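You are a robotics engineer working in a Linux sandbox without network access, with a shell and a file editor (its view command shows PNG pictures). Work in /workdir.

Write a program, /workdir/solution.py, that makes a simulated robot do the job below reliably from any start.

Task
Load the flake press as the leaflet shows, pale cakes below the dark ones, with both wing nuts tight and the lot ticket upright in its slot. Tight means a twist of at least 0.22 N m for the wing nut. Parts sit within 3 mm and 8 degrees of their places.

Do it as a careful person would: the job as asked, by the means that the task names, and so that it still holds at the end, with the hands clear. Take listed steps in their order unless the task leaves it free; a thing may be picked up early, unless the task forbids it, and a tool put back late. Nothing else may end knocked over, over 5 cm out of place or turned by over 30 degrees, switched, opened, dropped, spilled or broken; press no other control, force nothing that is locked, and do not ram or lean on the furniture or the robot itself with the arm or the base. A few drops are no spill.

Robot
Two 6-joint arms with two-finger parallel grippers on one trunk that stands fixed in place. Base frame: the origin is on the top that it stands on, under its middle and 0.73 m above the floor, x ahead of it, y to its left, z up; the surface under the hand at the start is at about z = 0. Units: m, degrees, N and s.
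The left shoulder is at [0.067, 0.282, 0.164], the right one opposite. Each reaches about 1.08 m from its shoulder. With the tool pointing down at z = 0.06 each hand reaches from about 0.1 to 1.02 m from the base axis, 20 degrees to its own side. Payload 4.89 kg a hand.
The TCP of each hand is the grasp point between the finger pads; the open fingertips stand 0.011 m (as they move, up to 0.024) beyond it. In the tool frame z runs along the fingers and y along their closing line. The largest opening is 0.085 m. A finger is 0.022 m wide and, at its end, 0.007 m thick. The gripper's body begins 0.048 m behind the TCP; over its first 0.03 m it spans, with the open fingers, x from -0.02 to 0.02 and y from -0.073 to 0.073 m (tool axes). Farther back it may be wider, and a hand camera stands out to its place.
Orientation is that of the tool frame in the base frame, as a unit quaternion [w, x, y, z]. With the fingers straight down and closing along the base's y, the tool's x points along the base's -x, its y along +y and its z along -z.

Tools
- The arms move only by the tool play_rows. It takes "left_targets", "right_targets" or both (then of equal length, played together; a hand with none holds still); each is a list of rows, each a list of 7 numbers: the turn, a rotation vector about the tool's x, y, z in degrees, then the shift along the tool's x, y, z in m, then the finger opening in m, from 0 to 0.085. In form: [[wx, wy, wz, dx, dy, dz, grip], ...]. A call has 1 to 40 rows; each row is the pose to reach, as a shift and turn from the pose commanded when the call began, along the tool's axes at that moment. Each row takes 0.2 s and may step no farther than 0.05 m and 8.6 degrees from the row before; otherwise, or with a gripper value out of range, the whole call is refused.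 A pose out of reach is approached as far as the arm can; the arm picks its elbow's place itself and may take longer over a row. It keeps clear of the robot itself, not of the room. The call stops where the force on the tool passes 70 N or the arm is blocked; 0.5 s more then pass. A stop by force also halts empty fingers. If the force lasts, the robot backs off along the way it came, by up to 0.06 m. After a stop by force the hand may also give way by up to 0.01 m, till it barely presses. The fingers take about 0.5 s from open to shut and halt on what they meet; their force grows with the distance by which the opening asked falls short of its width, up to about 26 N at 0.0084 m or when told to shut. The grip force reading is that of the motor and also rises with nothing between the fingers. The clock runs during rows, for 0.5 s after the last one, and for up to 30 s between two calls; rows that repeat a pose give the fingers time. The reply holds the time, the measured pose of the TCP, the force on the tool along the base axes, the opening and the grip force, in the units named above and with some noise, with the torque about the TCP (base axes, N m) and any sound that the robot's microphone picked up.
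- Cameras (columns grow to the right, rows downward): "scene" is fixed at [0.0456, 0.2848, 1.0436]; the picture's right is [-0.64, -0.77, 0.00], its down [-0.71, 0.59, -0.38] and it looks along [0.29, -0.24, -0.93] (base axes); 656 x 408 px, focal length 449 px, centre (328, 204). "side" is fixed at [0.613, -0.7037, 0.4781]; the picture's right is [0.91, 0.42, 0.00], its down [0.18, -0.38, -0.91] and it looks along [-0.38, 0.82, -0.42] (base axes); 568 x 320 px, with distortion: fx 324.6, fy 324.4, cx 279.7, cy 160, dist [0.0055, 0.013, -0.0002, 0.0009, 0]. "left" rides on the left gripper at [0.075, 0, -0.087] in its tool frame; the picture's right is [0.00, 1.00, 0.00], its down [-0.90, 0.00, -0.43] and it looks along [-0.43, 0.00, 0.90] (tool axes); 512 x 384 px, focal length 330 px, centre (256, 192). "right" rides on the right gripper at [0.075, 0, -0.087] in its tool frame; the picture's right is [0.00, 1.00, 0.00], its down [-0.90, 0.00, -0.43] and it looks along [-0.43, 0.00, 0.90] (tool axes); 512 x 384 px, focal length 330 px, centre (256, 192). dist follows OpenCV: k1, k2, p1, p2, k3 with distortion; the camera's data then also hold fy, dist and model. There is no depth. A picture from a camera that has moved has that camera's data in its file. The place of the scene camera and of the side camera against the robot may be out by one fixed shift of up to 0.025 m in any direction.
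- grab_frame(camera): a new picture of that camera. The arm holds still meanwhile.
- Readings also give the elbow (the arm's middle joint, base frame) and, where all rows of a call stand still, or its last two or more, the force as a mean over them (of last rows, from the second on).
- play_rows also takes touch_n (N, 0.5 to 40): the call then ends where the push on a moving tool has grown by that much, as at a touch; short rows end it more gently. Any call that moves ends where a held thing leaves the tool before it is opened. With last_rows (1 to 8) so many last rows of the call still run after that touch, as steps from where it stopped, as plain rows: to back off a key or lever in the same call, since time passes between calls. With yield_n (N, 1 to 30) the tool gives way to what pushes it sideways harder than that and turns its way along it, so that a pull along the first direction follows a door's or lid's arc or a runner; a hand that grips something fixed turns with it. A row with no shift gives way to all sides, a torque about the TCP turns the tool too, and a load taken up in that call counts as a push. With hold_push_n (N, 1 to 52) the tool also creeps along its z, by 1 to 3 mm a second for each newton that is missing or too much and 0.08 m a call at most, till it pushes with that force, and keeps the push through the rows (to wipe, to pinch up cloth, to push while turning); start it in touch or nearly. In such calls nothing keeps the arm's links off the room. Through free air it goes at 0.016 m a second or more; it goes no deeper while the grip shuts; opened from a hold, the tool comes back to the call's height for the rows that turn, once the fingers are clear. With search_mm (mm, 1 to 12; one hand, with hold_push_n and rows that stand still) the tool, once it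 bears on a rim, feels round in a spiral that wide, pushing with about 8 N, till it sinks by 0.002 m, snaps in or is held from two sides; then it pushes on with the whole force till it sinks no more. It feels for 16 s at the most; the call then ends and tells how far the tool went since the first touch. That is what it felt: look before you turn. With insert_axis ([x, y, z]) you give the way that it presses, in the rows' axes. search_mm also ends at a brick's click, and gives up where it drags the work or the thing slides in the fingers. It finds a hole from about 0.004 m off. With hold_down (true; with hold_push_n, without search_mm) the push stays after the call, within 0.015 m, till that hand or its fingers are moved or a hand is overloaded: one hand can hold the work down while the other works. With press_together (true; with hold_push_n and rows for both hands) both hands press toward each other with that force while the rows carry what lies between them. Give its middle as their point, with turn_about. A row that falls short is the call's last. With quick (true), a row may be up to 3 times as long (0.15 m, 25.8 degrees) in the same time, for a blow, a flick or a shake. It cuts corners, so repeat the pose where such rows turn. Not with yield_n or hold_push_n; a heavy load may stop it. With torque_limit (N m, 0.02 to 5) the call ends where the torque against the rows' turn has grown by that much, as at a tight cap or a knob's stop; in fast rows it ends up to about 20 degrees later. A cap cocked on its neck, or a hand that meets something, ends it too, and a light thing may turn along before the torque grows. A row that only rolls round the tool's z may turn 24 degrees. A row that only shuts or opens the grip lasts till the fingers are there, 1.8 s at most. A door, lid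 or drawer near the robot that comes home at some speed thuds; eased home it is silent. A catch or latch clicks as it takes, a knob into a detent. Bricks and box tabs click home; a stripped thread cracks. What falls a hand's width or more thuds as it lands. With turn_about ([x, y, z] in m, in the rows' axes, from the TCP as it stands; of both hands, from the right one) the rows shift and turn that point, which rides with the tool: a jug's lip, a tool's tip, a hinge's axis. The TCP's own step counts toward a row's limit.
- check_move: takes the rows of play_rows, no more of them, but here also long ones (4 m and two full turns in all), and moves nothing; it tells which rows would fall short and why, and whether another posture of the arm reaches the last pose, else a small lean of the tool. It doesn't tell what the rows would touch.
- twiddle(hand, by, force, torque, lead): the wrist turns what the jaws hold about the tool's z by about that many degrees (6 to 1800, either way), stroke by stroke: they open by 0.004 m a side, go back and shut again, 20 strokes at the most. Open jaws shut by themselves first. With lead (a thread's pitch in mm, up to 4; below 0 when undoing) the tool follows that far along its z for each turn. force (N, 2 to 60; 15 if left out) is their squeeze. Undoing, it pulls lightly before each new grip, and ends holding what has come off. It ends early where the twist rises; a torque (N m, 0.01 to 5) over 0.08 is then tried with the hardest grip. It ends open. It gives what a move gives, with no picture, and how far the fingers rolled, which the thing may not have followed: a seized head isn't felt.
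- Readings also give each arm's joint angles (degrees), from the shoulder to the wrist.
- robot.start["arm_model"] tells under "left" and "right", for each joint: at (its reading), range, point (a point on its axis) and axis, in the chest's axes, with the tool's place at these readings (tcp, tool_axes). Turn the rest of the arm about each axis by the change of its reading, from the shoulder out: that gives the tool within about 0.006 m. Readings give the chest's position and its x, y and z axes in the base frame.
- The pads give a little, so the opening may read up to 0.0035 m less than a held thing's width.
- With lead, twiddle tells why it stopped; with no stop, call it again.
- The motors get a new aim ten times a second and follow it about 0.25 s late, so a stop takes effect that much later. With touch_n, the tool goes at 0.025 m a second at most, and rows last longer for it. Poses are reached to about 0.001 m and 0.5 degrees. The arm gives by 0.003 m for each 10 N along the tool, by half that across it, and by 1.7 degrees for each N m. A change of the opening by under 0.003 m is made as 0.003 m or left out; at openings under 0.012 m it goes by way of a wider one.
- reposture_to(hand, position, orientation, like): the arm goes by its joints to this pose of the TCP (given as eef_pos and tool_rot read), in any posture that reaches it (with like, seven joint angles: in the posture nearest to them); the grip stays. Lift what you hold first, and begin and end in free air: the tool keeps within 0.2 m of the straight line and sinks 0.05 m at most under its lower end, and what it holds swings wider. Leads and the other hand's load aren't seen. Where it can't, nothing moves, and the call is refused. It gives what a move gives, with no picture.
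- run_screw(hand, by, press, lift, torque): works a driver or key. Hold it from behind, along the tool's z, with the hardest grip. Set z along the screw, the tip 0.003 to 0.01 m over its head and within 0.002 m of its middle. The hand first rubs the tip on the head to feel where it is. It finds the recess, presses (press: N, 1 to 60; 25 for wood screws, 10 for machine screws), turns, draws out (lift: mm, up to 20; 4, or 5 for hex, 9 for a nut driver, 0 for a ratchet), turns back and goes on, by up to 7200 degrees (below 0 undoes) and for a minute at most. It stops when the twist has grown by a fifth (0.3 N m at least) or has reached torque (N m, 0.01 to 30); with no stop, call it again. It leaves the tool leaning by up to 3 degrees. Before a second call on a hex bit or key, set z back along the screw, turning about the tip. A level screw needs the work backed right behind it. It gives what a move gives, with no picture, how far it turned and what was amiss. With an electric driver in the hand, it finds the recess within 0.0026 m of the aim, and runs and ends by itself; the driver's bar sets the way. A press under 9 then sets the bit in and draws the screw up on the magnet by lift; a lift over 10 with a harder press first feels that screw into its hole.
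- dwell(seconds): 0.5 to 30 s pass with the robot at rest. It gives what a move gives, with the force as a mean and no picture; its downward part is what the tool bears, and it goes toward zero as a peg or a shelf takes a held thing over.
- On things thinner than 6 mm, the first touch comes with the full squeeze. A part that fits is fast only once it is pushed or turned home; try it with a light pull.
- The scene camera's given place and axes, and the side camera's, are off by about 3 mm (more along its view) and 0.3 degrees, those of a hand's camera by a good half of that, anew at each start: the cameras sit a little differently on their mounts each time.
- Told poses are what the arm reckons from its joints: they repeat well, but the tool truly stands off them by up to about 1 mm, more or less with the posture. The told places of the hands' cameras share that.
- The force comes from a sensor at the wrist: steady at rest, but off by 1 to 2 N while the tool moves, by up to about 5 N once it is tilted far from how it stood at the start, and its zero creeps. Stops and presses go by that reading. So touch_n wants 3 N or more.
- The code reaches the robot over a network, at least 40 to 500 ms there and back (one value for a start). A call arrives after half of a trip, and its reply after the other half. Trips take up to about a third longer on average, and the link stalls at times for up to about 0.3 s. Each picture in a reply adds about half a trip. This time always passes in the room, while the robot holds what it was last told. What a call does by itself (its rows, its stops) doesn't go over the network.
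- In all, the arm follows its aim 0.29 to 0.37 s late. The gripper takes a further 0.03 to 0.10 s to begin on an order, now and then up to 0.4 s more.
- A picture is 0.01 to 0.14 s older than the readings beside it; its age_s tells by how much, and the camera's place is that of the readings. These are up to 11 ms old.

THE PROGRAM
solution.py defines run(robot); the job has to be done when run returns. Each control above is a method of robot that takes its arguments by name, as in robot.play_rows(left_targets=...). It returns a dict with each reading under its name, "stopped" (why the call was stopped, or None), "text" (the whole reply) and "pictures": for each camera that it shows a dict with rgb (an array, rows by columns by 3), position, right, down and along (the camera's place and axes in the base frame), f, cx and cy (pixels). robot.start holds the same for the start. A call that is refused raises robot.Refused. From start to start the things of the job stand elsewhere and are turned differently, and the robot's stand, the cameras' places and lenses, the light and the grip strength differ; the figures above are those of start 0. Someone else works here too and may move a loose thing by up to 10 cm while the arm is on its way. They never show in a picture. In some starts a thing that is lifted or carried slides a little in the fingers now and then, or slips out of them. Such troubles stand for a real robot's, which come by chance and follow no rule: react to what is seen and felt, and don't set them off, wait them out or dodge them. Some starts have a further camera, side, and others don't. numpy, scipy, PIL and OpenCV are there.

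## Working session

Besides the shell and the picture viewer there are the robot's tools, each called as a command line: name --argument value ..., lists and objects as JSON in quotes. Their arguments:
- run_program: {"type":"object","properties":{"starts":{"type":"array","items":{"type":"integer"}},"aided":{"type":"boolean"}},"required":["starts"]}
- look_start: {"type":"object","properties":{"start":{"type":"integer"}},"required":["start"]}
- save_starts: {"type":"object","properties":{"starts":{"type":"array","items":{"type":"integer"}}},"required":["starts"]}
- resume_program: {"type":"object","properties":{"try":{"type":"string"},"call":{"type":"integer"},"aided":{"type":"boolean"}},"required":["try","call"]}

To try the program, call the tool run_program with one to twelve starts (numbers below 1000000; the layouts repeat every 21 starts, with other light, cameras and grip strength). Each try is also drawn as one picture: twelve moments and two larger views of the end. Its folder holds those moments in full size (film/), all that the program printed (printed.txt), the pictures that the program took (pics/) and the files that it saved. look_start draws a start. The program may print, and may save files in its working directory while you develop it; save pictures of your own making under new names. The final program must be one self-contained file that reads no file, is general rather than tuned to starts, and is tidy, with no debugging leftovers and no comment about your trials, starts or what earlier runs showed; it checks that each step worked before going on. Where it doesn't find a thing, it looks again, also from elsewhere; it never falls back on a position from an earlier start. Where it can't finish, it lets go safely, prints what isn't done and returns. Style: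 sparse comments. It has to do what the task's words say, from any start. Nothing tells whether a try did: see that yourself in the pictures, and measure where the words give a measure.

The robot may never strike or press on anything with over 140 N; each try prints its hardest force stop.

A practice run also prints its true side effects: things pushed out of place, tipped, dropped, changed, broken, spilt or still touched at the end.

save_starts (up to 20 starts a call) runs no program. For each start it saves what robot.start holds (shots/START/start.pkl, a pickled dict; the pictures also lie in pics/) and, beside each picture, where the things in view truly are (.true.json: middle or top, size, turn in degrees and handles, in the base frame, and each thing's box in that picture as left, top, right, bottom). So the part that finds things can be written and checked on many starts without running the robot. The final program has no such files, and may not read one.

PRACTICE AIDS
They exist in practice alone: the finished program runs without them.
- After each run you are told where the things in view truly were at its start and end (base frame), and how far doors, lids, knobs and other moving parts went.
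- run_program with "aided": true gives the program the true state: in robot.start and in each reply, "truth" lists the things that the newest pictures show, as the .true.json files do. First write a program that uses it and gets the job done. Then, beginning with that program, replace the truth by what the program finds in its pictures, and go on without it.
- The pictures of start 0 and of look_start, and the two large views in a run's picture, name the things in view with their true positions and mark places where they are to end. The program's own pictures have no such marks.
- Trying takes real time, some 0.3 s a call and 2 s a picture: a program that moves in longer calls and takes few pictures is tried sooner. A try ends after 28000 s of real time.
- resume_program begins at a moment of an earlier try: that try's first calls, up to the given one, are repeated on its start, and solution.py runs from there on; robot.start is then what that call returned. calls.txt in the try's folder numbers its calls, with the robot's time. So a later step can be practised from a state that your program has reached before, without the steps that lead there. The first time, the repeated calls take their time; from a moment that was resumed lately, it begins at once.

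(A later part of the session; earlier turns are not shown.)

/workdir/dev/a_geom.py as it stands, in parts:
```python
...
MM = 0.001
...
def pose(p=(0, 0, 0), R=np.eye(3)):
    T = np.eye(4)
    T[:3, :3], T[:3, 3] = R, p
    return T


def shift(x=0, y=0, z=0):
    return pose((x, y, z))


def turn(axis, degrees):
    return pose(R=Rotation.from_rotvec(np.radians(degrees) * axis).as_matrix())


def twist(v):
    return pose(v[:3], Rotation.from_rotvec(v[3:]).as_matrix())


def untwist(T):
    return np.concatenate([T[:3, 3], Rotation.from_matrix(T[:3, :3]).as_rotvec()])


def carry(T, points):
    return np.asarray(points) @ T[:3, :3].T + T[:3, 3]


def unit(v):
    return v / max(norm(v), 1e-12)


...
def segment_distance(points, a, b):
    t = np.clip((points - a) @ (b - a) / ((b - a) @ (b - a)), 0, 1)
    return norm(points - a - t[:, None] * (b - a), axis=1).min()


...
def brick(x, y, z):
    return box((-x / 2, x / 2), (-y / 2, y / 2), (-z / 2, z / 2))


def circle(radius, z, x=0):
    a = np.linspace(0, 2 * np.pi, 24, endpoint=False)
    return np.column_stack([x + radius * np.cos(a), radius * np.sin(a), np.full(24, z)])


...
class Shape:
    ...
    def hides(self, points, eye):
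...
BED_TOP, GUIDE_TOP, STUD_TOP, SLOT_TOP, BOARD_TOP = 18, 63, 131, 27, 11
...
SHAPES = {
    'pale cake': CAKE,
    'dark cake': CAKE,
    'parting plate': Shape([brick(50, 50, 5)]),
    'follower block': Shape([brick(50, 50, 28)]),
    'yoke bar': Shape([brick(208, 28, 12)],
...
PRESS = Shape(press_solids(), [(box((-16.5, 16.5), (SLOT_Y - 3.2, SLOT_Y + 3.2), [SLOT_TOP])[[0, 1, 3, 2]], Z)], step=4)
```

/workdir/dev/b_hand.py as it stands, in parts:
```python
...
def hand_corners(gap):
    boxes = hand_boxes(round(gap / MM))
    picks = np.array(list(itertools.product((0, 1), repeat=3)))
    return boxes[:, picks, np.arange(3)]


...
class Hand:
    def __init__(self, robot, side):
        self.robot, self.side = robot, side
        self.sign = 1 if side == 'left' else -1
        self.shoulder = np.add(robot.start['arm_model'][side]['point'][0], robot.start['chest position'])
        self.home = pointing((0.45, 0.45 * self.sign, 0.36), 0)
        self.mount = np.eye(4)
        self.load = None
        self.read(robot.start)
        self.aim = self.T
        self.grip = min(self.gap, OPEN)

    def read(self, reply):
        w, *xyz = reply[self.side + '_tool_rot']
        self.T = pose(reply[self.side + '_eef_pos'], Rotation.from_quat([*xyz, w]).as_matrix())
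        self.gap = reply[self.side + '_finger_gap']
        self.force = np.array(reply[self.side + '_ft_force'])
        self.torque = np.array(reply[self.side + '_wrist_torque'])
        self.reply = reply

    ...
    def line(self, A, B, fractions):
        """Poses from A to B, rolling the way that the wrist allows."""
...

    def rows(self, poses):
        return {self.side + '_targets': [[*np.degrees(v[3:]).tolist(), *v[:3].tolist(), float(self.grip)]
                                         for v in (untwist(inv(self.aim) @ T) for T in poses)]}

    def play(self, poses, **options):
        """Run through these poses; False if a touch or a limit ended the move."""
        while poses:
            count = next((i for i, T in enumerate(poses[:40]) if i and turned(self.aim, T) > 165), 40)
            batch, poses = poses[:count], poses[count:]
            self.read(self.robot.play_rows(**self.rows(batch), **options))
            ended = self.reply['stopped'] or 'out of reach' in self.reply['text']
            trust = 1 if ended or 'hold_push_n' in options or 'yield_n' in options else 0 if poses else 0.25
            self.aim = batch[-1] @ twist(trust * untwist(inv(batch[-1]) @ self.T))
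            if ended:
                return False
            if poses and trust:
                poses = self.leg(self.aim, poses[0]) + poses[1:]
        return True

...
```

View /tmp/m.png

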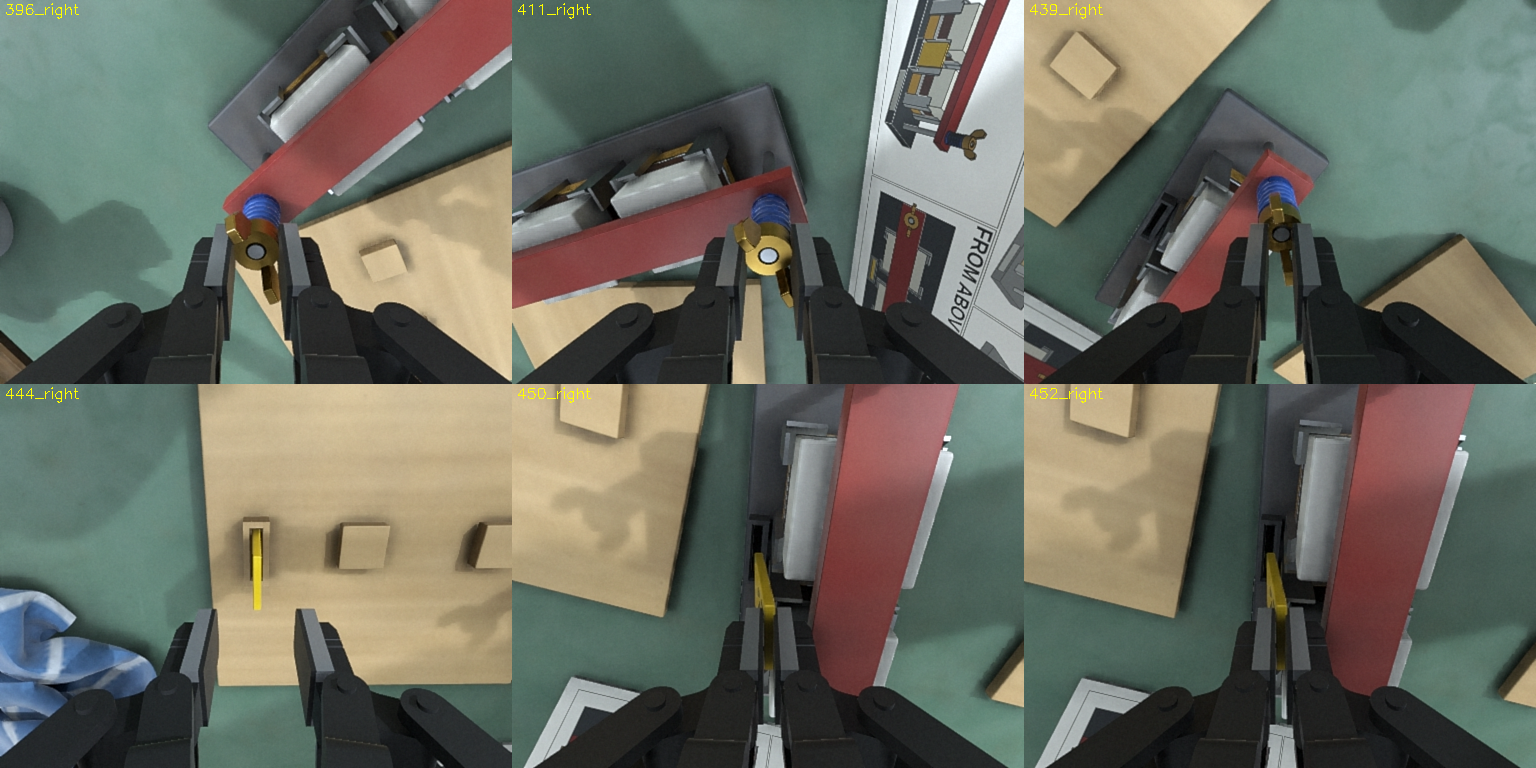

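```bash
cd /workdir; python3 - <<'E'
s=open('dev/b_hand.py').read()
a=s.index("    def rows(self"); b=s.index("    def play(self")
s=s[:a]+'''    def rows(self, poses):
        rows, last = [], np.zeros(3)
        for T in poses:
            step = untwist(inv(self.aim) @ T)
            spin = np.degrees(step[3:])
            last = min(spin, spin - 360 * unit(spin), key=lambda v: norm(v - last))
            rows.append([*last.tolist(), *step[:3].tolist(), float(self.grip)])
        return {self.side + '_targets': rows}

'''+s[b:]
open('dev/b_hand.py','w').write(s)
E
cat > dev/ds.py <<'E'
import pickle, glob, os, types
import numpy as np
NAMES = {'pale leaf cake': 'pale cake', 'dark leaf cake': 'dark cake'}
def load(*files):
    g = {}
    exec(compile(''.join(open('/workdir/dev/' + f).read() for f in files), 'all.py', 'exec'), g)
    open('/workdir/all.py','w').write(''.join(open('/workdir/dev/' + f).read() for f in files))
    return g
def sets():
    for f in sorted(glob.glob('/workdir/runs/009_*/data.pkl') + glob.glob('/workdir/runs/010_*/data.pkl') + glob.glob('/workdir/runs/017_*/data.pkl')):
        yield int(f.split('start')[1].split('/')[0]), *pickle.load(open(f, 'rb'))
E
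cat > /tmp/col.py <<'E'
import sys; sys.path.insert(0,'/workdir/dev')
from ds import *
globals().update(load('a_geom.py','b_hand.py'))
import matplotlib
E
python3 /tmp/col.py; cat > /tmp/col.py <<'E'
import sys; sys.path.insert(0,'/workdir/dev')
from ds import *
globals().update(load('a_geom.py','b_hand.py'))
def proj(pic,P):
    R=np.array([pic['right'],pic['down'],pic['along']]); c=(P-pic['position'])@R.T
    return c[:,:2]/np.maximum(c[:,2:],1e-3)*pic['f']+(pic['cx'],pic['cy'])
def sil(pic,solids,T):
    m=np.zeros((384,512),np.uint8)
    for s in solids: cv2.fillConvexPoly(m,cv2.convexHull(proj(pic,carry(T,s)).clip(-3000,3000).astype(np.int32)),1)
    return m
out={}
for st,truth,data in sets():
    pl=[t for t in truth if t['name']=='parting plate']; 
    for lab,_,d in data:
        pic=d['pic']; img=cv2.GaussianBlur(pic['rgb'].astype(np.float32),(0,0),0.8)
        fing=sil(pic,hand_corners(d['gap'])[:8],d['T']); free=cv2.dilate(fing,np.ones((21,21)))==0
        masks=[]
        for t in truth:
            k=NAMES.get(t['name'],t['name'])
            if k in SHAPES and not t['tilt']: masks.append((k,sil(pic,SHAPES[k].solids,pose(t['centre'])@turn(Z,t['yaw']))))
            elif k in SHAPES: masks.append(('x',sil(pic,[brick(1,1,1)*0.06],pose(t['centre']))))
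            if k=='press bed': masks.append(('press',sil(pic,PRESS.solids,shift(*t['centre'][:2])@turn(Z,t['yaw']))))
        tot=sum(cv2.dilate(m,np.ones((7,7))) for k,m in masks)
        yb=np.mean([t['centre'][1] for t in pl])-0.0225
        for y in (yb,yb+0.475): masks.append(('board',sil(pic,[brick(.2,.2,0)],shift(0.315,y,0.011))*(tot==0)))
        masks.append(('mat',(sil(pic,[brick(.06,.5,0)],shift(0.15,yb+0.2375,0.0))|sil(pic,[brick(.25,.2,0)],shift(0.315,yb+0.2375,0.0)))*(tot==0)))
        for k,m in masks:
            m=(cv2.erode(m,np.ones((5,5)))>0)&free&(tot<=1)
            if m.sum()>8 and k!='x':
                px=img[m]; out.setdefault((st,d['side'],k),[]).append(px[np.random.permutation(len(px))[:400]])
pickle.dump(out,open('/tmp/cols.pkl','wb'))
def feat(p):
    L=np.log(p+4); return np.column_stack([L[:,0]-L[:,1],L[:,2]-L[:,1],L[:,1]])
for k in ['mat','board']:
  for (st,side,kk),v in out.items():
    if kk==k: print(k,st,side,np.median(feat(np.vstack(v)),0).round(2), np.round([np.median(feat(x)[:,2]) for x in v],1))
E
python3 /tmp/col.py
```

```text
mat 0 left [-0.22 -0.1   4.57] [4.7 4.6 4.6 4.7 4.6 4.6 4.5 4.6 4.5]
mat 0 right [-0.25 -0.07  4.75] [4.9 4.8 4.8 4.7 4.8 4.9 4.8 4.8 4.6 4.5 4.4]
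mat 22 left [-0.15 -0.14  4.62] [4.6 4.6 4.8 4.8 4.8 4.6 4.6 4.6 4.8 4.5 4.6 4.5 4.6]
mat 22 right [-0.19 -0.13  4.82] [4.9 5.  4.8 4.8 4.8 4.9 4.8 4.5 4.5 4.6 4.9 5. ]
mat 25 left [-0.16 -0.15  4.54] [4.6 4.5 4.6 4.6 4.6 4.5 4.6 4.5 4.5]
mat 25 right [-0.18 -0.13  4.72] [4.9 4.9 4.8 4.7 4.7 4.7 4.6 4.7 4.4 4.8 4.8]
mat 27 left [-0.24 -0.09  4.69] [4.8 4.7 4.8 4.9 4.9 4.6 4.6 4.6 4.7 4.9]
mat 27 right [-0.2  -0.1   4.87] [4.9 4.9 4.9 4.9 5.  4.7 5.  5.  4.9 4.6 4.6]
mat 28 left [-0.17 -0.16  4.69] [4.6 4.6 4.7 4.8 4.7 4.7 4.7 4.9 4.8 4.6 4.7 4.7]
mat 28 right [-0.17 -0.17  4.73] [5.1 4.9 4.8 4.6 4.7 4.9 4.5 4.6 4.4 4.8 5.  4.9]
mat 29 left [-0.16 -0.16  4.73] [4.7 4.8 4.7 4.9 4.7 4.9 4.9 4.7 4.7 4.6 4.8 4.7]
mat 29 right [-0.13 -0.19  4.74] [4.9 4.9 4.8 4.7 4.9 5.  4.7 4.6 4.5 4.5 4.4 4.7]
mat 30 left [-0.22 -0.14  4.65] [4.6 4.6 4.7 4.8 4.6 4.5 4.6 4.7 4.6 4.7 4.7 4.8 4.6]
mat 30 right [-0.21 -0.09  4.48] [4.7 4.7 4.6 4.5 4.5 4.8 4.6 4.2 4.4 4.3 4.2]
mat 35 left [-0.2  -0.13  4.69] [4.8 4.8 4.6 4.8 4.8 4.7 4.7 4.6 4.8 4.6 4.6]
mat 35 right [-0.22 -0.11  4.76] [4.9 4.8 4.8 4.8 4.9 4.9 4.7 4.6 4.3 4.8 4.8]
board 0 left [ 0.14 -0.26  4.9 ] [5.  5.  5.  4.7 4.8 4.8 5.  4.8 5.  4.8 4.7 5.  4.8 5.1 5.  4.9 4.9]
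board 0 right [ 0.11 -0.23  5.03] [5.  5.1 4.9 5.1 5.  4.8 4.8 5.2 5.1 5.  5.2 5.  5.  4.9 4.9 5.  5.1]
board 22 left [ 0.2  -0.31  5.04] [4.9 5.1 5.1 5.1 5.3 5.  5.  4.6 5.1 4.8 4.9 5.1 5.1 5.  4.9 5.  5.1]
board 22 right [ 0.16 -0.29  5.11] [5.1 5.2 5.  5.1 5.1 4.8 5.1 4.8 5.1 5.2 5.1 5.  5.1 5.1 5.  5.1]
board 25 left [ 0.19 -0.31  4.95] [5.1 4.8 5.  5.1 4.8 4.7 5.  4.9 4.9 5.  5.  5.  4.9 4.9 5.  5. ]
board 25 right [ 0.17 -0.29  5.05] [5.1 5.2 5.  5.  4.7 5.  4.8 5.2 5.1 5.1 5.1 5.  4.9 5.  5.1 5.1 5.1]
board 27 left [ 0.12 -0.24  5.04] [4.9 5.1 5.1 5.1 4.8 5.1 5.1 5.1 5.1 4.9 4.9 4.9 5.  4.9 5.  5.2]
board 27 right [ 0.15 -0.25  5.1 ] [5.1 5.1 4.9 5.1 5.1 4.8 5.2 4.8 5.  5.2 5.1 5.2 5.2 5.1 5.  5.1]
board 28 left [ 0.18 -0.31  5.1 ] [5.1 5.1 5.1 5.1 5.  5.  5.  5.2 5.  4.9 5.3 5.2 5.1 5.2 5.2 5.2]
board 28 right [ 0.18 -0.32  5.1 ] [5.2 5.1 5.1 5.  4.9 5.1 5.2 5.1 5.1 5.1 5.1 5.  5.2 5.1 5.1 5.1]
board 29 left [ 0.19 -0.31  5.  ] [5.  5.1 5.1 4.8 5.  5.  5.1 4.9 5.1 5.2 5.2 4.9 5.  5.  5.  5.1 5. ]
board 29 right [ 0.22 -0.34  5.06] [5.1 5.1 5.1 5.1 4.9 4.8 5.3 5.1 5.1 5.1 5.  5.1 5.  4.9 5.1 5.1]
board 30 left [ 0.14 -0.3   5.  ] [5.1 5.  5.2 4.9 4.9 5.1 4.9 4.7 5.  4.9 4.9 4.9 5.1 5.1 4.9 5.2 5.1]
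board 30 right [ 0.14 -0.25  4.9 ] [4.9 5.  4.8 4.9 4.9 4.6 5.1 4.9 4.9 4.9 5.  5.1 4.9 4.8 5.  5. ]
board 35 left [ 0.15 -0.29  5.08] [5.  5.1 5.1 5.  5.2 5.1 5.1 5.1 5.1 5.2 5.1 5.1 4.9 4.8 5.  4.8]
board 35 right [ 0.13 -0.26  5.1 ] [5.2 5.1 4.9 5.2 5.  4.8 5.1 5.1 5.1 5.  5.1 5.  5.1 5.1 5.1 5.2]Traceback (most recent call last):
  File "/tmp/col.py", line 4, in <module>
    import matplotlib
ModuleNotFoundError: No module named 'matplotlib'
```

```bash
cd /workdir; cat > /tmp/sc.py <<'E'
import pickle,numpy as np,cv2
out=pickle.load(open('/tmp/cols.pkl','rb'))
def feat(p):
    L=np.log(p+4); return np.column_stack([L[:,0]-L[:,1],L[:,2]-L[:,1],L[:,1]])
ref={(st,s):np.median(feat(np.vstack(v)),0)-(-0.2,-0.12,0) for (st,s,k),v in out.items() if k=='mat'}
cols={'mat':(0,160,0),'board':(80,140,200),'pale cake':(0,200,255),'dark cake':(20,60,110),'parting plate':(200,200,0),'follower block':(255,0,255),'yoke bar':(0,0,255),'die spring':(255,0,0),'wing nut':(0,120,255),'lot ticket':(0,255,200),'press':(0,0,0)}
A=np.full((900,800,3),255,np.uint8);B=A.copy()
def xy(u,v): return int(400+u*380),int(330-v*330)
for g in np.arange(-2,1.1,0.2):
    cv2.line(A,xy(g,-2),xy(g,2),(220,)*3);cv2.line(A,xy(-2,g),xy(2,g),(220,)*3)
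    cv2.putText(A,'%.1f'%g,(xy(g,0)[0]-10,12),0,0.4,(0,0,0));cv2.putText(A,'%.1f'%g,(0,xy(0,g)[1]),0,0.4,(0,0,0))
    cv2.line(B,xy(-2,g),xy(2,g),(220,)*3);cv2.putText(B,'%.1f'%g,(0,xy(0,g)[1]),0,0.4,(0,0,0))
for g in np.arange(2,6,0.5): cv2.line(B,(int((g-2)*200),0),(int((g-2)*200),900),(220,)*3);cv2.putText(B,'%.1f'%g,(int((g-2)*200),12),0,0.4,(0,0,0))
pts=[]
for k in cols:
    F=np.vstack([feat(np.vstack(v))-ref[st,s]*(1,1,0) for (st,s,kk),v in out.items() if kk==k])
    print(k,len(F),[np.percentile(F[:,i],[2,10,50,90,98]).round(2).tolist() for i in range(3)])
    pts+=[(f,cols[k]) for f in F[np.random.permutation(len(F))[:1500]]]
for i in np.random.permutation(len(pts)):
    f,c=pts[i]; cv2.circle(A,xy(f[0],f[1]),1,c,-1); cv2.circle(B,(int((f[2]-2)*200),xy(0,f[1])[1]),1,c,-1)
cv2.imwrite('/tmp/m.png',np.hstack([A,B]))
E
python3 /tmp/sc.py
```

```text
mat 70228 [[-0.24, -0.22, -0.2, -0.17, -0.15], [-0.15, -0.14, -0.12, -0.1, -0.07], [4.21, 4.42, 4.68, 4.94, 5.03]]
board 103265 [[0.13, 0.14, 0.15, 0.17, 0.18], [-0.32, -0.3, -0.28, -0.25, -0.23], [4.53, 4.73, 5.03, 5.2, 5.27]]
pale cake 48432 [[0.21, 0.23, 0.26, 0.32, 0.37], [-1.12, -0.94, -0.82, -0.76, -0.55], [3.76, 4.11, 4.85, 5.12, 5.22]]
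dark cake 70378 [[0.22, 0.31, 0.36, 0.44, 0.54], [-0.47, -0.35, -0.26, -0.2, -0.16], [2.73, 3.19, 4.03, 4.23, 4.35]]
parting plate 87272 [[-0.04, -0.03, -0.02, 0.02, 0.13], [-0.2, -0.02, 0.02, 0.04, 0.05], [4.72, 4.99, 5.35, 5.55, 5.56]]
follower block 44626 [[-0.03, -0.02, 0.0, 0.04, 0.07], [-0.12, -0.08, -0.02, -0.0, 0.02], [4.55, 4.79, 5.42, 5.53, 5.56]]
yoke bar 45395 [[0.38, 0.48, 0.66, 0.79, 0.9], [-0.3, -0.21, -0.07, -0.02, -0.0], [3.2, 3.67, 4.27, 4.56, 4.75]]
die spring 40983 [[-0.56, -0.45, -0.27, -0.1, 0.1], [-0.02, 0.35, 0.52, 0.64, 0.86], [2.28, 3.43, 4.2, 4.74, 4.96]]
wing nut 33959 [[-0.0, 0.13, 0.24, 0.41, 0.46], [-1.4, -1.11, -0.7, -0.42, -0.21], [3.16, 4.0, 4.6, 5.24, 5.51]]
lot ticket 27629 [[0.1, 0.14, 0.19, 0.21, 0.24], [-2.46, -1.97, -1.19, -0.35, -0.31], [4.25, 4.52, 4.88, 5.29, 5.41]]
press 58403 [[-0.18, -0.07, 0.0, 0.03, 0.05], [-0.13, -0.05, 0.01, 0.03, 0.05], [3.2, 3.57, 4.14, 4.53, 4.85]]
```

View /tmp/m.png

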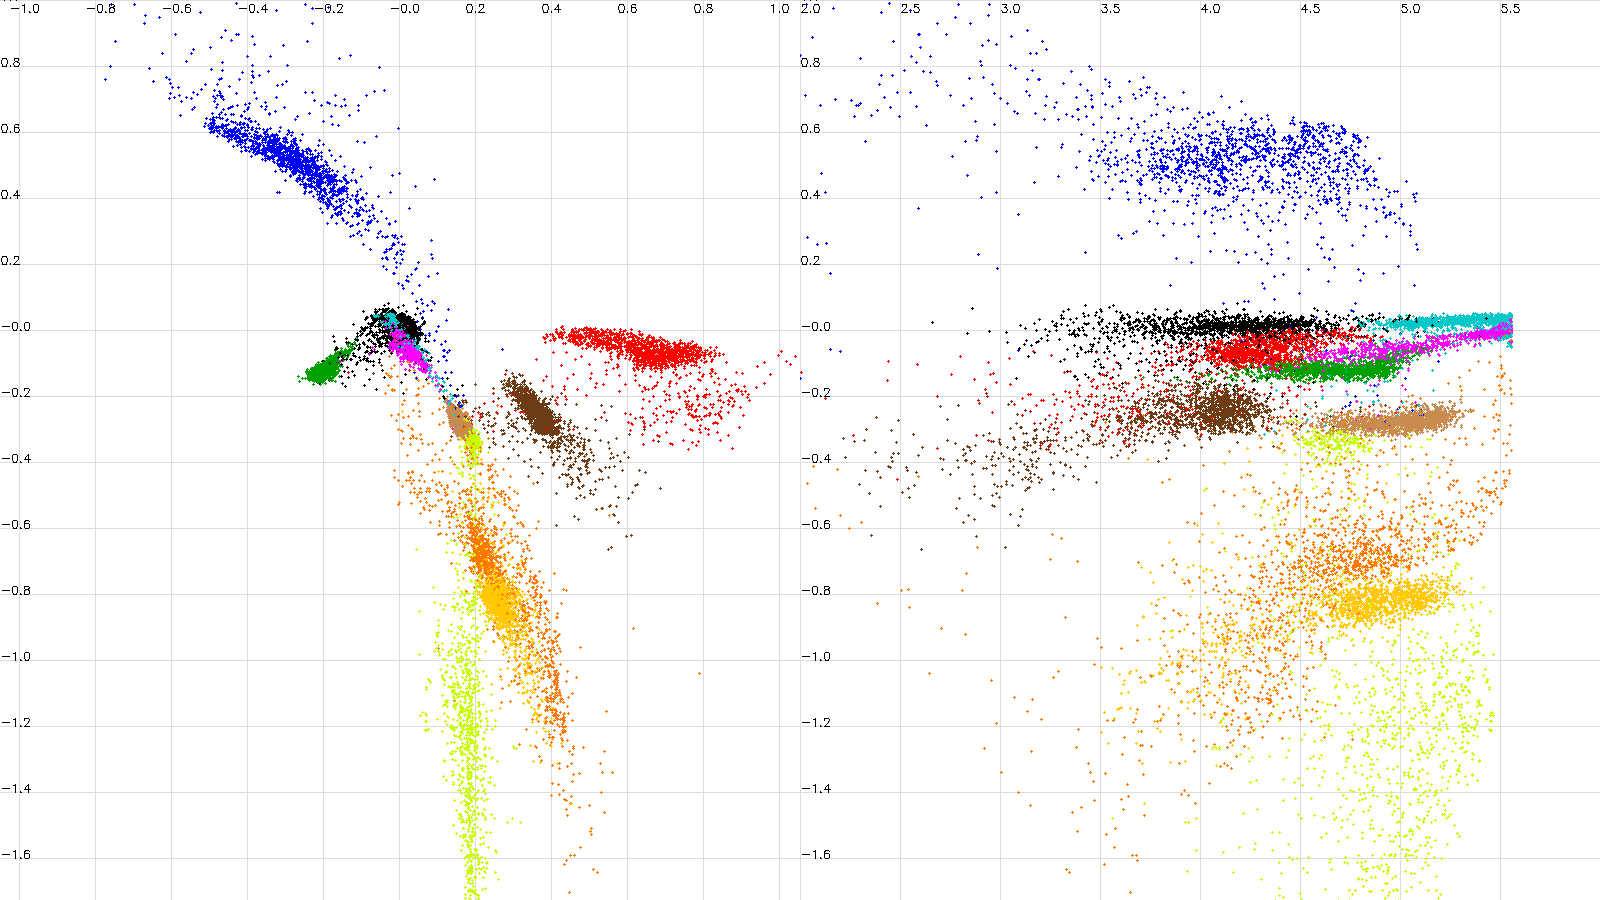

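```bash
cd /workdir; cat > dev/c_see.py <<'E'


# ---------------------------------------------------------------- seeing

COLOURS = {'pale cake': 'yellow', 'wing nut': 'yellow', 'lot ticket': 'yellow', 'dark cake': 'brown', 'yoke bar': 'red',
           'die spring': 'blue', 'parting plate': 'white', 'follower block': 'white', 'press': 'steel'}
MAT_CHROMA = np.array([-0.2, -0.12])


def ramp(x, zero, one):
    return np.clip((x - zero) / (one - zero), 0, 1)


class Part:
    def __init__(self, kind, T, held=False):
        self.kind, self.T, self.held = kind, T, held
        self.shape = PRESS if kind == 'press' else SHAPES[kind]
        self.colour = COLOURS[kind]
        self.score = 0

    @property
    def upright(self):
        return self.T[2, 2] > 0.85

    def at(self, T):
        return Part(self.kind, T, self.held)


class View:
    def __init__(self, picture, hand):
        self.hand, self.tool = hand, hand.T
        self.told = pose(picture['position'], np.column_stack([picture[k] for k in ('right', 'down', 'along')]))
        self.f, self.centre = picture['f'], np.array([picture['cx'], picture['cy']]) - 0.5
        self.rgb = cv2.GaussianBlur(picture['rgb'].astype(np.float32), (0, 0), 0.7)
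        light = np.log(self.rgb + 4)
        self.chroma, self.light = light[..., [0, 2]] - light[..., [1]], light[..., 1]
        self.maps = {}
        self.blind = self.cover(carry(hand.T, hand_corners(hand.gap)[:8]), 7)
        if hand.cast is None:
            u, v = self.chroma[self.blind == 0].T
            green = (u < -0.08) & (v < 0.04) & (v > -0.3)
            hand.cast = np.array([np.median(u[green]), np.median(v[green])]) - MAT_CHROMA

    @property
    def T(self):
        return self.told @ self.hand.mount

    def project(self, points):
        local = carry(inv(self.T), points)
        return self.f * local[..., :2] / np.maximum(local[..., 2:], 0.01) + self.centre

    def point(self, pixel, z):
        ray = self.T[:3, :3] @ np.append((pixel - self.centre) / self.f, 1)
        return self.T[:3, 3] + ray * (z - self.T[2, 3]) / ray[2]

    def cover(self, solids, grow):
        mask = np.zeros(self.light.shape, np.uint8)
        for solid in solids:
            cv2.fillConvexPoly(mask, cv2.convexHull(self.project(solid).round().astype(np.int32)), 1)
        return cv2.dilate(mask, np.ones((2 * grow + 1,) * 2, np.uint8))

    def sees(self, pixels, held=False):
        size = np.array(self.blind.shape[::-1])
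        inside = ((pixels > 1) & (pixels < size - 2)).all(-1)
        col, row = np.moveaxis(pixels.clip(0, size - 1).round().astype(int), -1, 0)
        return inside if held else inside & (self.blind[row, col] == 0)

    def tint(self, colour):
        """How well each pixel matches a colour, from 0 to 1."""
        if colour not in self.maps:
            u, v = np.moveaxis(self.chroma - self.hand.cast, -1, 0)
            grey = ramp(np.hypot(u - 0.005, 0.75 * (v + 0.02)), 0.16, 0.08)
            self.maps[colour] = {
                'mat': lambda: ramp(u, -0.06, -0.14) * ramp(v, 0.06, -0.02),
                'wood': lambda: ramp(np.hypot(u - 0.16, 0.7 * (v + 0.29)), 0.12, 0.05),
                'yellow': lambda: ramp(v, -0.36, -0.56) * ramp(v + 1.6 * u, 0.08, -0.08),
                'brown': lambda: ramp(u, 0.17, 0.31) * ramp(v + 1.6 * u, -0.08, 0.08) * ramp(v + 0.42 * u, 0.04, -0.04),
                'red': lambda: ramp(u, 0.18, 0.42) * ramp(v + 0.48 * u, -0.04, 0.06),
                'blue': lambda: ramp(v, 0.05, 0.3),
                'white': lambda: grey * ramp(self.light, 4.3, 4.7),
                'steel': lambda: grey * ramp(self.light, 5.2, 4.8),
            }[colour]().astype(np.float32)
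        return self.maps[colour]


def sample(image, pixels):
    pixels = pixels.astype(np.float32)
    return cv2.remap(image, pixels[..., 0], pixels[..., 1], cv2.INTER_LINEAR, borderMode=cv2.BORDER_REPLICATE)


def in_sight(part, points, view, others):
    """Which of these points of a part nothing hides from the camera."""
    world = carry(part.T, points)
    seen = view.sees(view.project(world), part.held)
    if part.kind == 'lot ticket' and part.upright:
        seen &= world[:, 2] > (SLOT_TOP + 1) * MM
    for body in (part, *others):
        if seen.any() and (body is part or near_ray(body, part, view)):
            back = inv(body.T)
            seen[seen] = ~body.shape.hides(carry(back, world[seen]), carry(back, view.T[:3, 3]))
    return seen


def near_ray(body, part, view):
    reach = (norm(body.shape.size) + norm(part.shape.size)) / 2
    return segment_distance(body.T[None, :3, 3], part.T[:3, 3], view.T[:3, 3]) < reach


def contour(part, view, others, creases=False):
    """The part's visible edges: world points, pixels, outward normals, and which of them are on the outline."""
    shape = part.shape
    rays = carry(inv(part.T), view.T[:3, 3]) - shape.points
    left, right = (shape.left * rays).sum(1) > 0, (shape.right * rays).sum(1) > 0
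    picks = np.flatnonzero((left != right) | (left & shape.crisp & creases))
    picks = picks[in_sight(part, shape.points[picks], view, others)]
    world = carry(part.T, shape.points[picks])
    pixels, ahead, outside = view.project(carry(part.T, shape.points[picks] + MM * np.array(
        [np.zeros((len(picks), 3)), shape.tangents[picks], (shape.left + shape.right)[picks]])))
    normals = (ahead - pixels)[:, ::-1] * (1, -1)
    lengths = norm(normals, axis=1)
    normals *= (np.where((normals * (outside - pixels)).sum(1) < 0, -1, 1) / (lengths + 1e-9))[:, None]
    return world, pixels, normals, (left != right)[picks], lengths * norm(world - view.T[:3, 3], axis=1) / (view.f * MM)


def edge_offsets(part, view, pixels, normals, rim, reach):
    """How far along each normal the picture's edge lies, and how clear it is."""
    step = max(0.5, reach / 8)
    ticks = np.arange(-round(reach / step) - 4, round(reach / step) + 5) * step
    lines = pixels[:, None] + ticks[:, None] * normals[:, None]
    tint = sample(view.tint(part.colour), lines)
    total = np.cumsum(tint, axis=1)
    drop = (total[:, 3:-5] - total[:, :-8] - total[:, 7:-1] + total[:, 4:-4]) / 3
    strength = drop.clip(0)
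    if reach < FINE:
        rgb = sample(view.rgb, lines)
        slope = norm(rgb[:, 5:-3] - rgb[:, 3:-5], axis=2) / (rgb.mean((1, 2))[:, None] + 30)
        strength = slope * np.where(rim[:, None], 0.15 + strength, 0.4)
    strength = strength * view.sees(lines[:, 4:-4] + 2 * normals[:, None], part.held)
    ticks = ticks[4:-4]
    best = (strength * (1 - 0.4 * (ticks / reach) ** 2)).argmax(1).clip(1, len(ticks) - 2)
    before, peak, after = np.take_along_axis(slope if reach < FINE else strength, best[:, None] + (-1, 0, 1), 1).T
    nudge = (0.5 * (before - after) / np.minimum(before - 2 * peak + after, -1e-4)).clip(-1, 1)
    clarity = np.take_along_axis(strength, best[:, None], 1)[:, 0]
    return ticks[best] + nudge * step, ramp(clarity, 0.01, 0.12) if reach < FINE else ramp(clarity, 0.15, 0.7)


FINE = 3.5
MOUNT_SPREAD = (2.0, 2.0, 2.5, 0.2, 0.2, 0.2)


def fit(part, views, spread, reaches, others=(), axes=np.eye(3), calibrate=None):
    """Pull a part's edges onto the pictures; spread is the doubt of its pose along and about the axes, in mm and degrees."""
    scale = np.array(([MM] * 3 + [np.pi / 180] * 3) * 2)
    stiffness = 1 / (np.array((*spread, *MOUNT_SPREAD)) * scale) ** 2
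    if calibrate is None:
        stiffness[6:] *= 1e12
    frame = pose(part.T[:3, 3], axes)
    start, moved = inv(frame) @ part.T, np.zeros(12)
    for reach in reaches:
        rows, offsets, weights = [np.zeros((0, 12))], [[]], [[]]
        for view in views:
            world, pixels, normals, rim, length = contour(part, view, others, reach < FINE)
            if len(world) < 4:
                continue
            offset, clarity = edge_offsets(part, view, pixels, normals, rim, reach)
            local = carry(inv(view.T), world)
            pull = np.column_stack([normals, -(normals * local[:, :2]).sum(1) / local[:, 2]]) * view.f / local[:, 2:]
            along = pull @ view.T[:3, :3].T @ axes
            rows.append(np.hstack([along, np.cross((world - part.T[:3, 3]) @ axes, along), -pull, -np.cross(local, pull)]))
            offsets.append(offset)
            weights.append(clarity * length.clip(0, 1))
        J, offsets, weights = np.vstack(rows), np.concatenate(offsets), np.concatenate(weights)
        if calibrate is not None:
            moved[6:] = untwist(calibrate.mount)
        noise, step = max(0.6, 0.3 * reach), np.zeros(12)
        for width in (3 * noise, 1.5 * noise, noise):
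            w = 0.25 * weights / noise ** 2 / (1 + ((offsets - J @ step) / width) ** 2)
            step = np.linalg.solve(J.T @ (J * w[:, None]) + np.diag(stiffness), J.T @ (w * offsets) - stiffness * moved)
        moved += step
        part = part.at(frame @ twist(moved[:6]) @ start)
        if calibrate is not None:
            calibrate.mount = twist(moved[6:])
    part.score = match(part, views, others)
    return part


def match(part, views, others=()):
    """How well the pictures show this part here: its colour within its outline, less that just outside."""
    scores, weights = [0], [0.05]
    for view in views:
        _, pixels, normals, _, length = contour(part, view, others)
        if len(pixels) < 6:
            continue
        skin = part.shape.skin[::max(1, len(part.shape.skin) // 400)]
        inner = view.project(carry(part.T, skin[in_sight(part, skin, view, others)]))
        outer = pixels + 2.5 * normals
        own = view.cover([carry(part.T, s) for s in part.shape.solids], 0)
        free = view.sees(outer, part.held) & (sample(own, outer[None])[0] == 0)
        if len(inner) and free.any():
            tint = view.tint(part.colour)
            lining = np.average(sample(tint, (pixels - 1.5 * normals)[None])[0], weights=length)
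            inside = (sample(tint, inner[None]).mean() + lining) / 2
            scores.append(inside - np.average(sample(tint, outer[None, free])[0], weights=length[free]))
            weights.append(len(inner) / len(skin))
    return np.average(scores, weights=weights)
E
python3 - <<'E'
s=open('/workdir/dev/b_hand.py').read()
s=s.replace("        self.load = None\n","        self.cast = None\n        self.load = None\n")
open('/workdir/dev/b_hand.py','w').write(s)
E
cat >> dev/ds.py <<'E'
class H:
    def __init__(s, side): s.side, s.mount, s.cast, s.load = side, np.eye(4), None, None
def mkview(g, hands, d):
    h = hands[d['side']]; h.T, h.gap = d['T'], d['gap']
    v = g['View'](d['pic'], h); v.raw = d['pic']['rgb']; return v
def draw(g, view, parts, others=(), sc=3, crop=True, creases=True, pad=14):
    import cv2
    im = cv2.resize(view.raw[..., ::-1], None, fx=sc, fy=sc, interpolation=cv2.INTER_CUBIC); allp = []
    for p in parts:
        w, px, n, rim, L = g['contour'](p, view, [o for o in others if o is not p], creases); allp.append(px)
        for q, r in zip((px + 0.5) * sc - 0.5, rim): cv2.circle(im, tuple((q * 4).round().astype(int).tolist()), 4, (0, 0, 255) if r else (0, 255, 255), -1, cv2.LINE_AA, 2)
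    allp = np.vstack(allp) if allp else []
    if crop and len(allp):
        a = ((allp.min(0) - pad) * sc).clip(0).astype(int); b = ((allp.max(0) + pad) * sc).astype(int); im = im[a[1]:b[1], a[0]:b[0]]
    return im
def sheet(ims, out='/tmp/m.png', width=1600):
    import cv2
    rows = [[]]; x = 0
    for im in ims:
        if x + im.shape[1] > width and rows[-1]: rows.append([]); x = 0
        rows[-1].append(im); x += im.shape[1]
    R = []
    for r in rows:
        h = max(i.shape[0] for i in r); r = np.hstack([np.pad(i, ((0, h - i.shape[0]), (0, 0), (0, 0))) for i in r]); R.append(np.pad(r, ((0, 0), (0, max(0, width - r.shape[1])), (0, 0)))[:, :width])
    cv2.imwrite(out, np.vstack(R))
E
cat > /tmp/t1.py <<'E'
import sys,time; sys.path.insert(0,'/workdir/dev')
from ds import *
g=load('a_geom.py','b_hand.py','c_see.py'); globals().update(g)
ims=[]
for st,truth,data in sets():
    hands={s:H(s) for s in('left','right')}
    V=[(l,c,mkview(g,hands,d)) for l,c,d in data]
    t=[t for t in truth if t['name']=='press bed'][0]; T0=shift(*t['centre'][:2])@turn(Z,t['yaw'])
    for s,h in hands.items():
        vs=[v for l,c,v in V if l=='press' and v.hand is h]
        t0=time.time()
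        p=fit(Part('press',T0),vs,(10,10,0.5,0.1,0.1,5),(8,6,4,3,3,2,2,1.5),calibrate=h)
        e=untwist(inv(T0)@p.T); m=untwist(h.mount)
        print(st,s,len(vs),'err',(e[:3]*1000).round(1),np.degrees(e[3:]).round(2),'mount',(m[:3]*1000).round(1),np.degrees(m[3:]).round(2),round(p.score,2),round(time.time()-t0,1))
        if st==0: ims+=[draw(g,v,[p],sc=2) for v in vs]
sheet(ims)
E
python3 /tmp/t1.py
```

```text
0 left 3 err [ 0.3  0.5 -0. ] [-0.06 -0.    0.35] mount [-0.4  0.  -1.4] [-0.09  0.04  0.02] 0.84 0.3
0 right 3 err [ 0.9  1.2 -0.2] [ 0.1  -0.    0.29] mount [-0.6  0.9 -3.9] [-0.2  -0.18 -0.07] 0.84 0.2
22 left 3 err [-0.1  0.4 -0. ] [ 0.1   0.02 -0.28] mount [ 1.4 -1.4 -1.5] [-0.05 -0.   -0.02] 0.83 0.2
22 right 3 err [ 0.1 -0.2 -0. ] [ 0.11  0.02 -0.05] mount [0.5 0.9 0.2] [-0.24 -0.03 -0.02] 0.79 0.2
25 left 3 err [-1.1  1.1 -0.1] [-0.02  0.11 -0.33] mount [-2.7  0.2 -2.2] [-0.03  0.02  0.05] 0.81 0.2
25 right 3 err [0.2 0.4 0. ] [-0.11  0.02 -0.32] mount [-0.2  0.4  0.3] [0.11 0.19 0.09] 0.8 0.2
27 left 3 err [ 0.2  0.7 -0. ] [-0.    0.03  0.31] mount [ 0.6 -0.5 -1.1] [-0.33 -0.03 -0.02] 0.87 0.2
27 right 3 err [ 1.5  0.3 -0. ] [0.01 0.01 0.4 ] mount [ 1.   0.6 -1. ] [-0.37  0.21  0.1 ] 0.81 0.2
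28 left 3 err [ 1.1 -0.7  0. ] [-0.09  0.01  0.11] mount [ 0.2 -1.6 -0.6] [-0.03  0.07  0.03] 0.82 0.2
28 right 3 err [-1.  -0.7 -0.1] [-0.11  0.08  0.3 ] mount [-0.3 -0.9 -2.4] [-0.14  0.    0.01] 0.82 0.2
29 left 3 err [-0.4  0.3 -0.1] [-0.1   0.07 -0.25] mount [ 2.8 -0.8 -4.3] [-0.19 -0.07 -0.07] 0.83 0.2
29 right 3 err [ 0.2 -0.3 -0.1] [-0.21  0.09 -0.25] mount [-1.   2.  -1.6] [ 0.01 -0.12 -0.04] 0.81 0.2
30 left 3 err [ 0.8 -0.1  0. ] [-0.1  -0.08  0.  ] mount [-1.1 -1.8 -0.7] [-0.13  0.04  0.04] 0.81 0.2
30 right 3 err [ 1.2 -0.3 -0.2] [ 0.01 -0.    0.29] mount [ 0.9  1.1 -3.8] [-0.2  -0.04 -0.04] 0.81 0.2
35 left 3 err [ 0.2 -0.5 -0.1] [-0.06 -0.01 -0.  ] mount [ 1.1 -0.8 -2.2] [-0.09  0.06  0.04] 0.87 0.2
35 right 3 err [-0.1 -0.7 -0. ] [-0.09 -0.06 -0.07] mount [-0.8 -1.7 -2. ] [-0.27  0.06  0.05] 0.84 0.2
```

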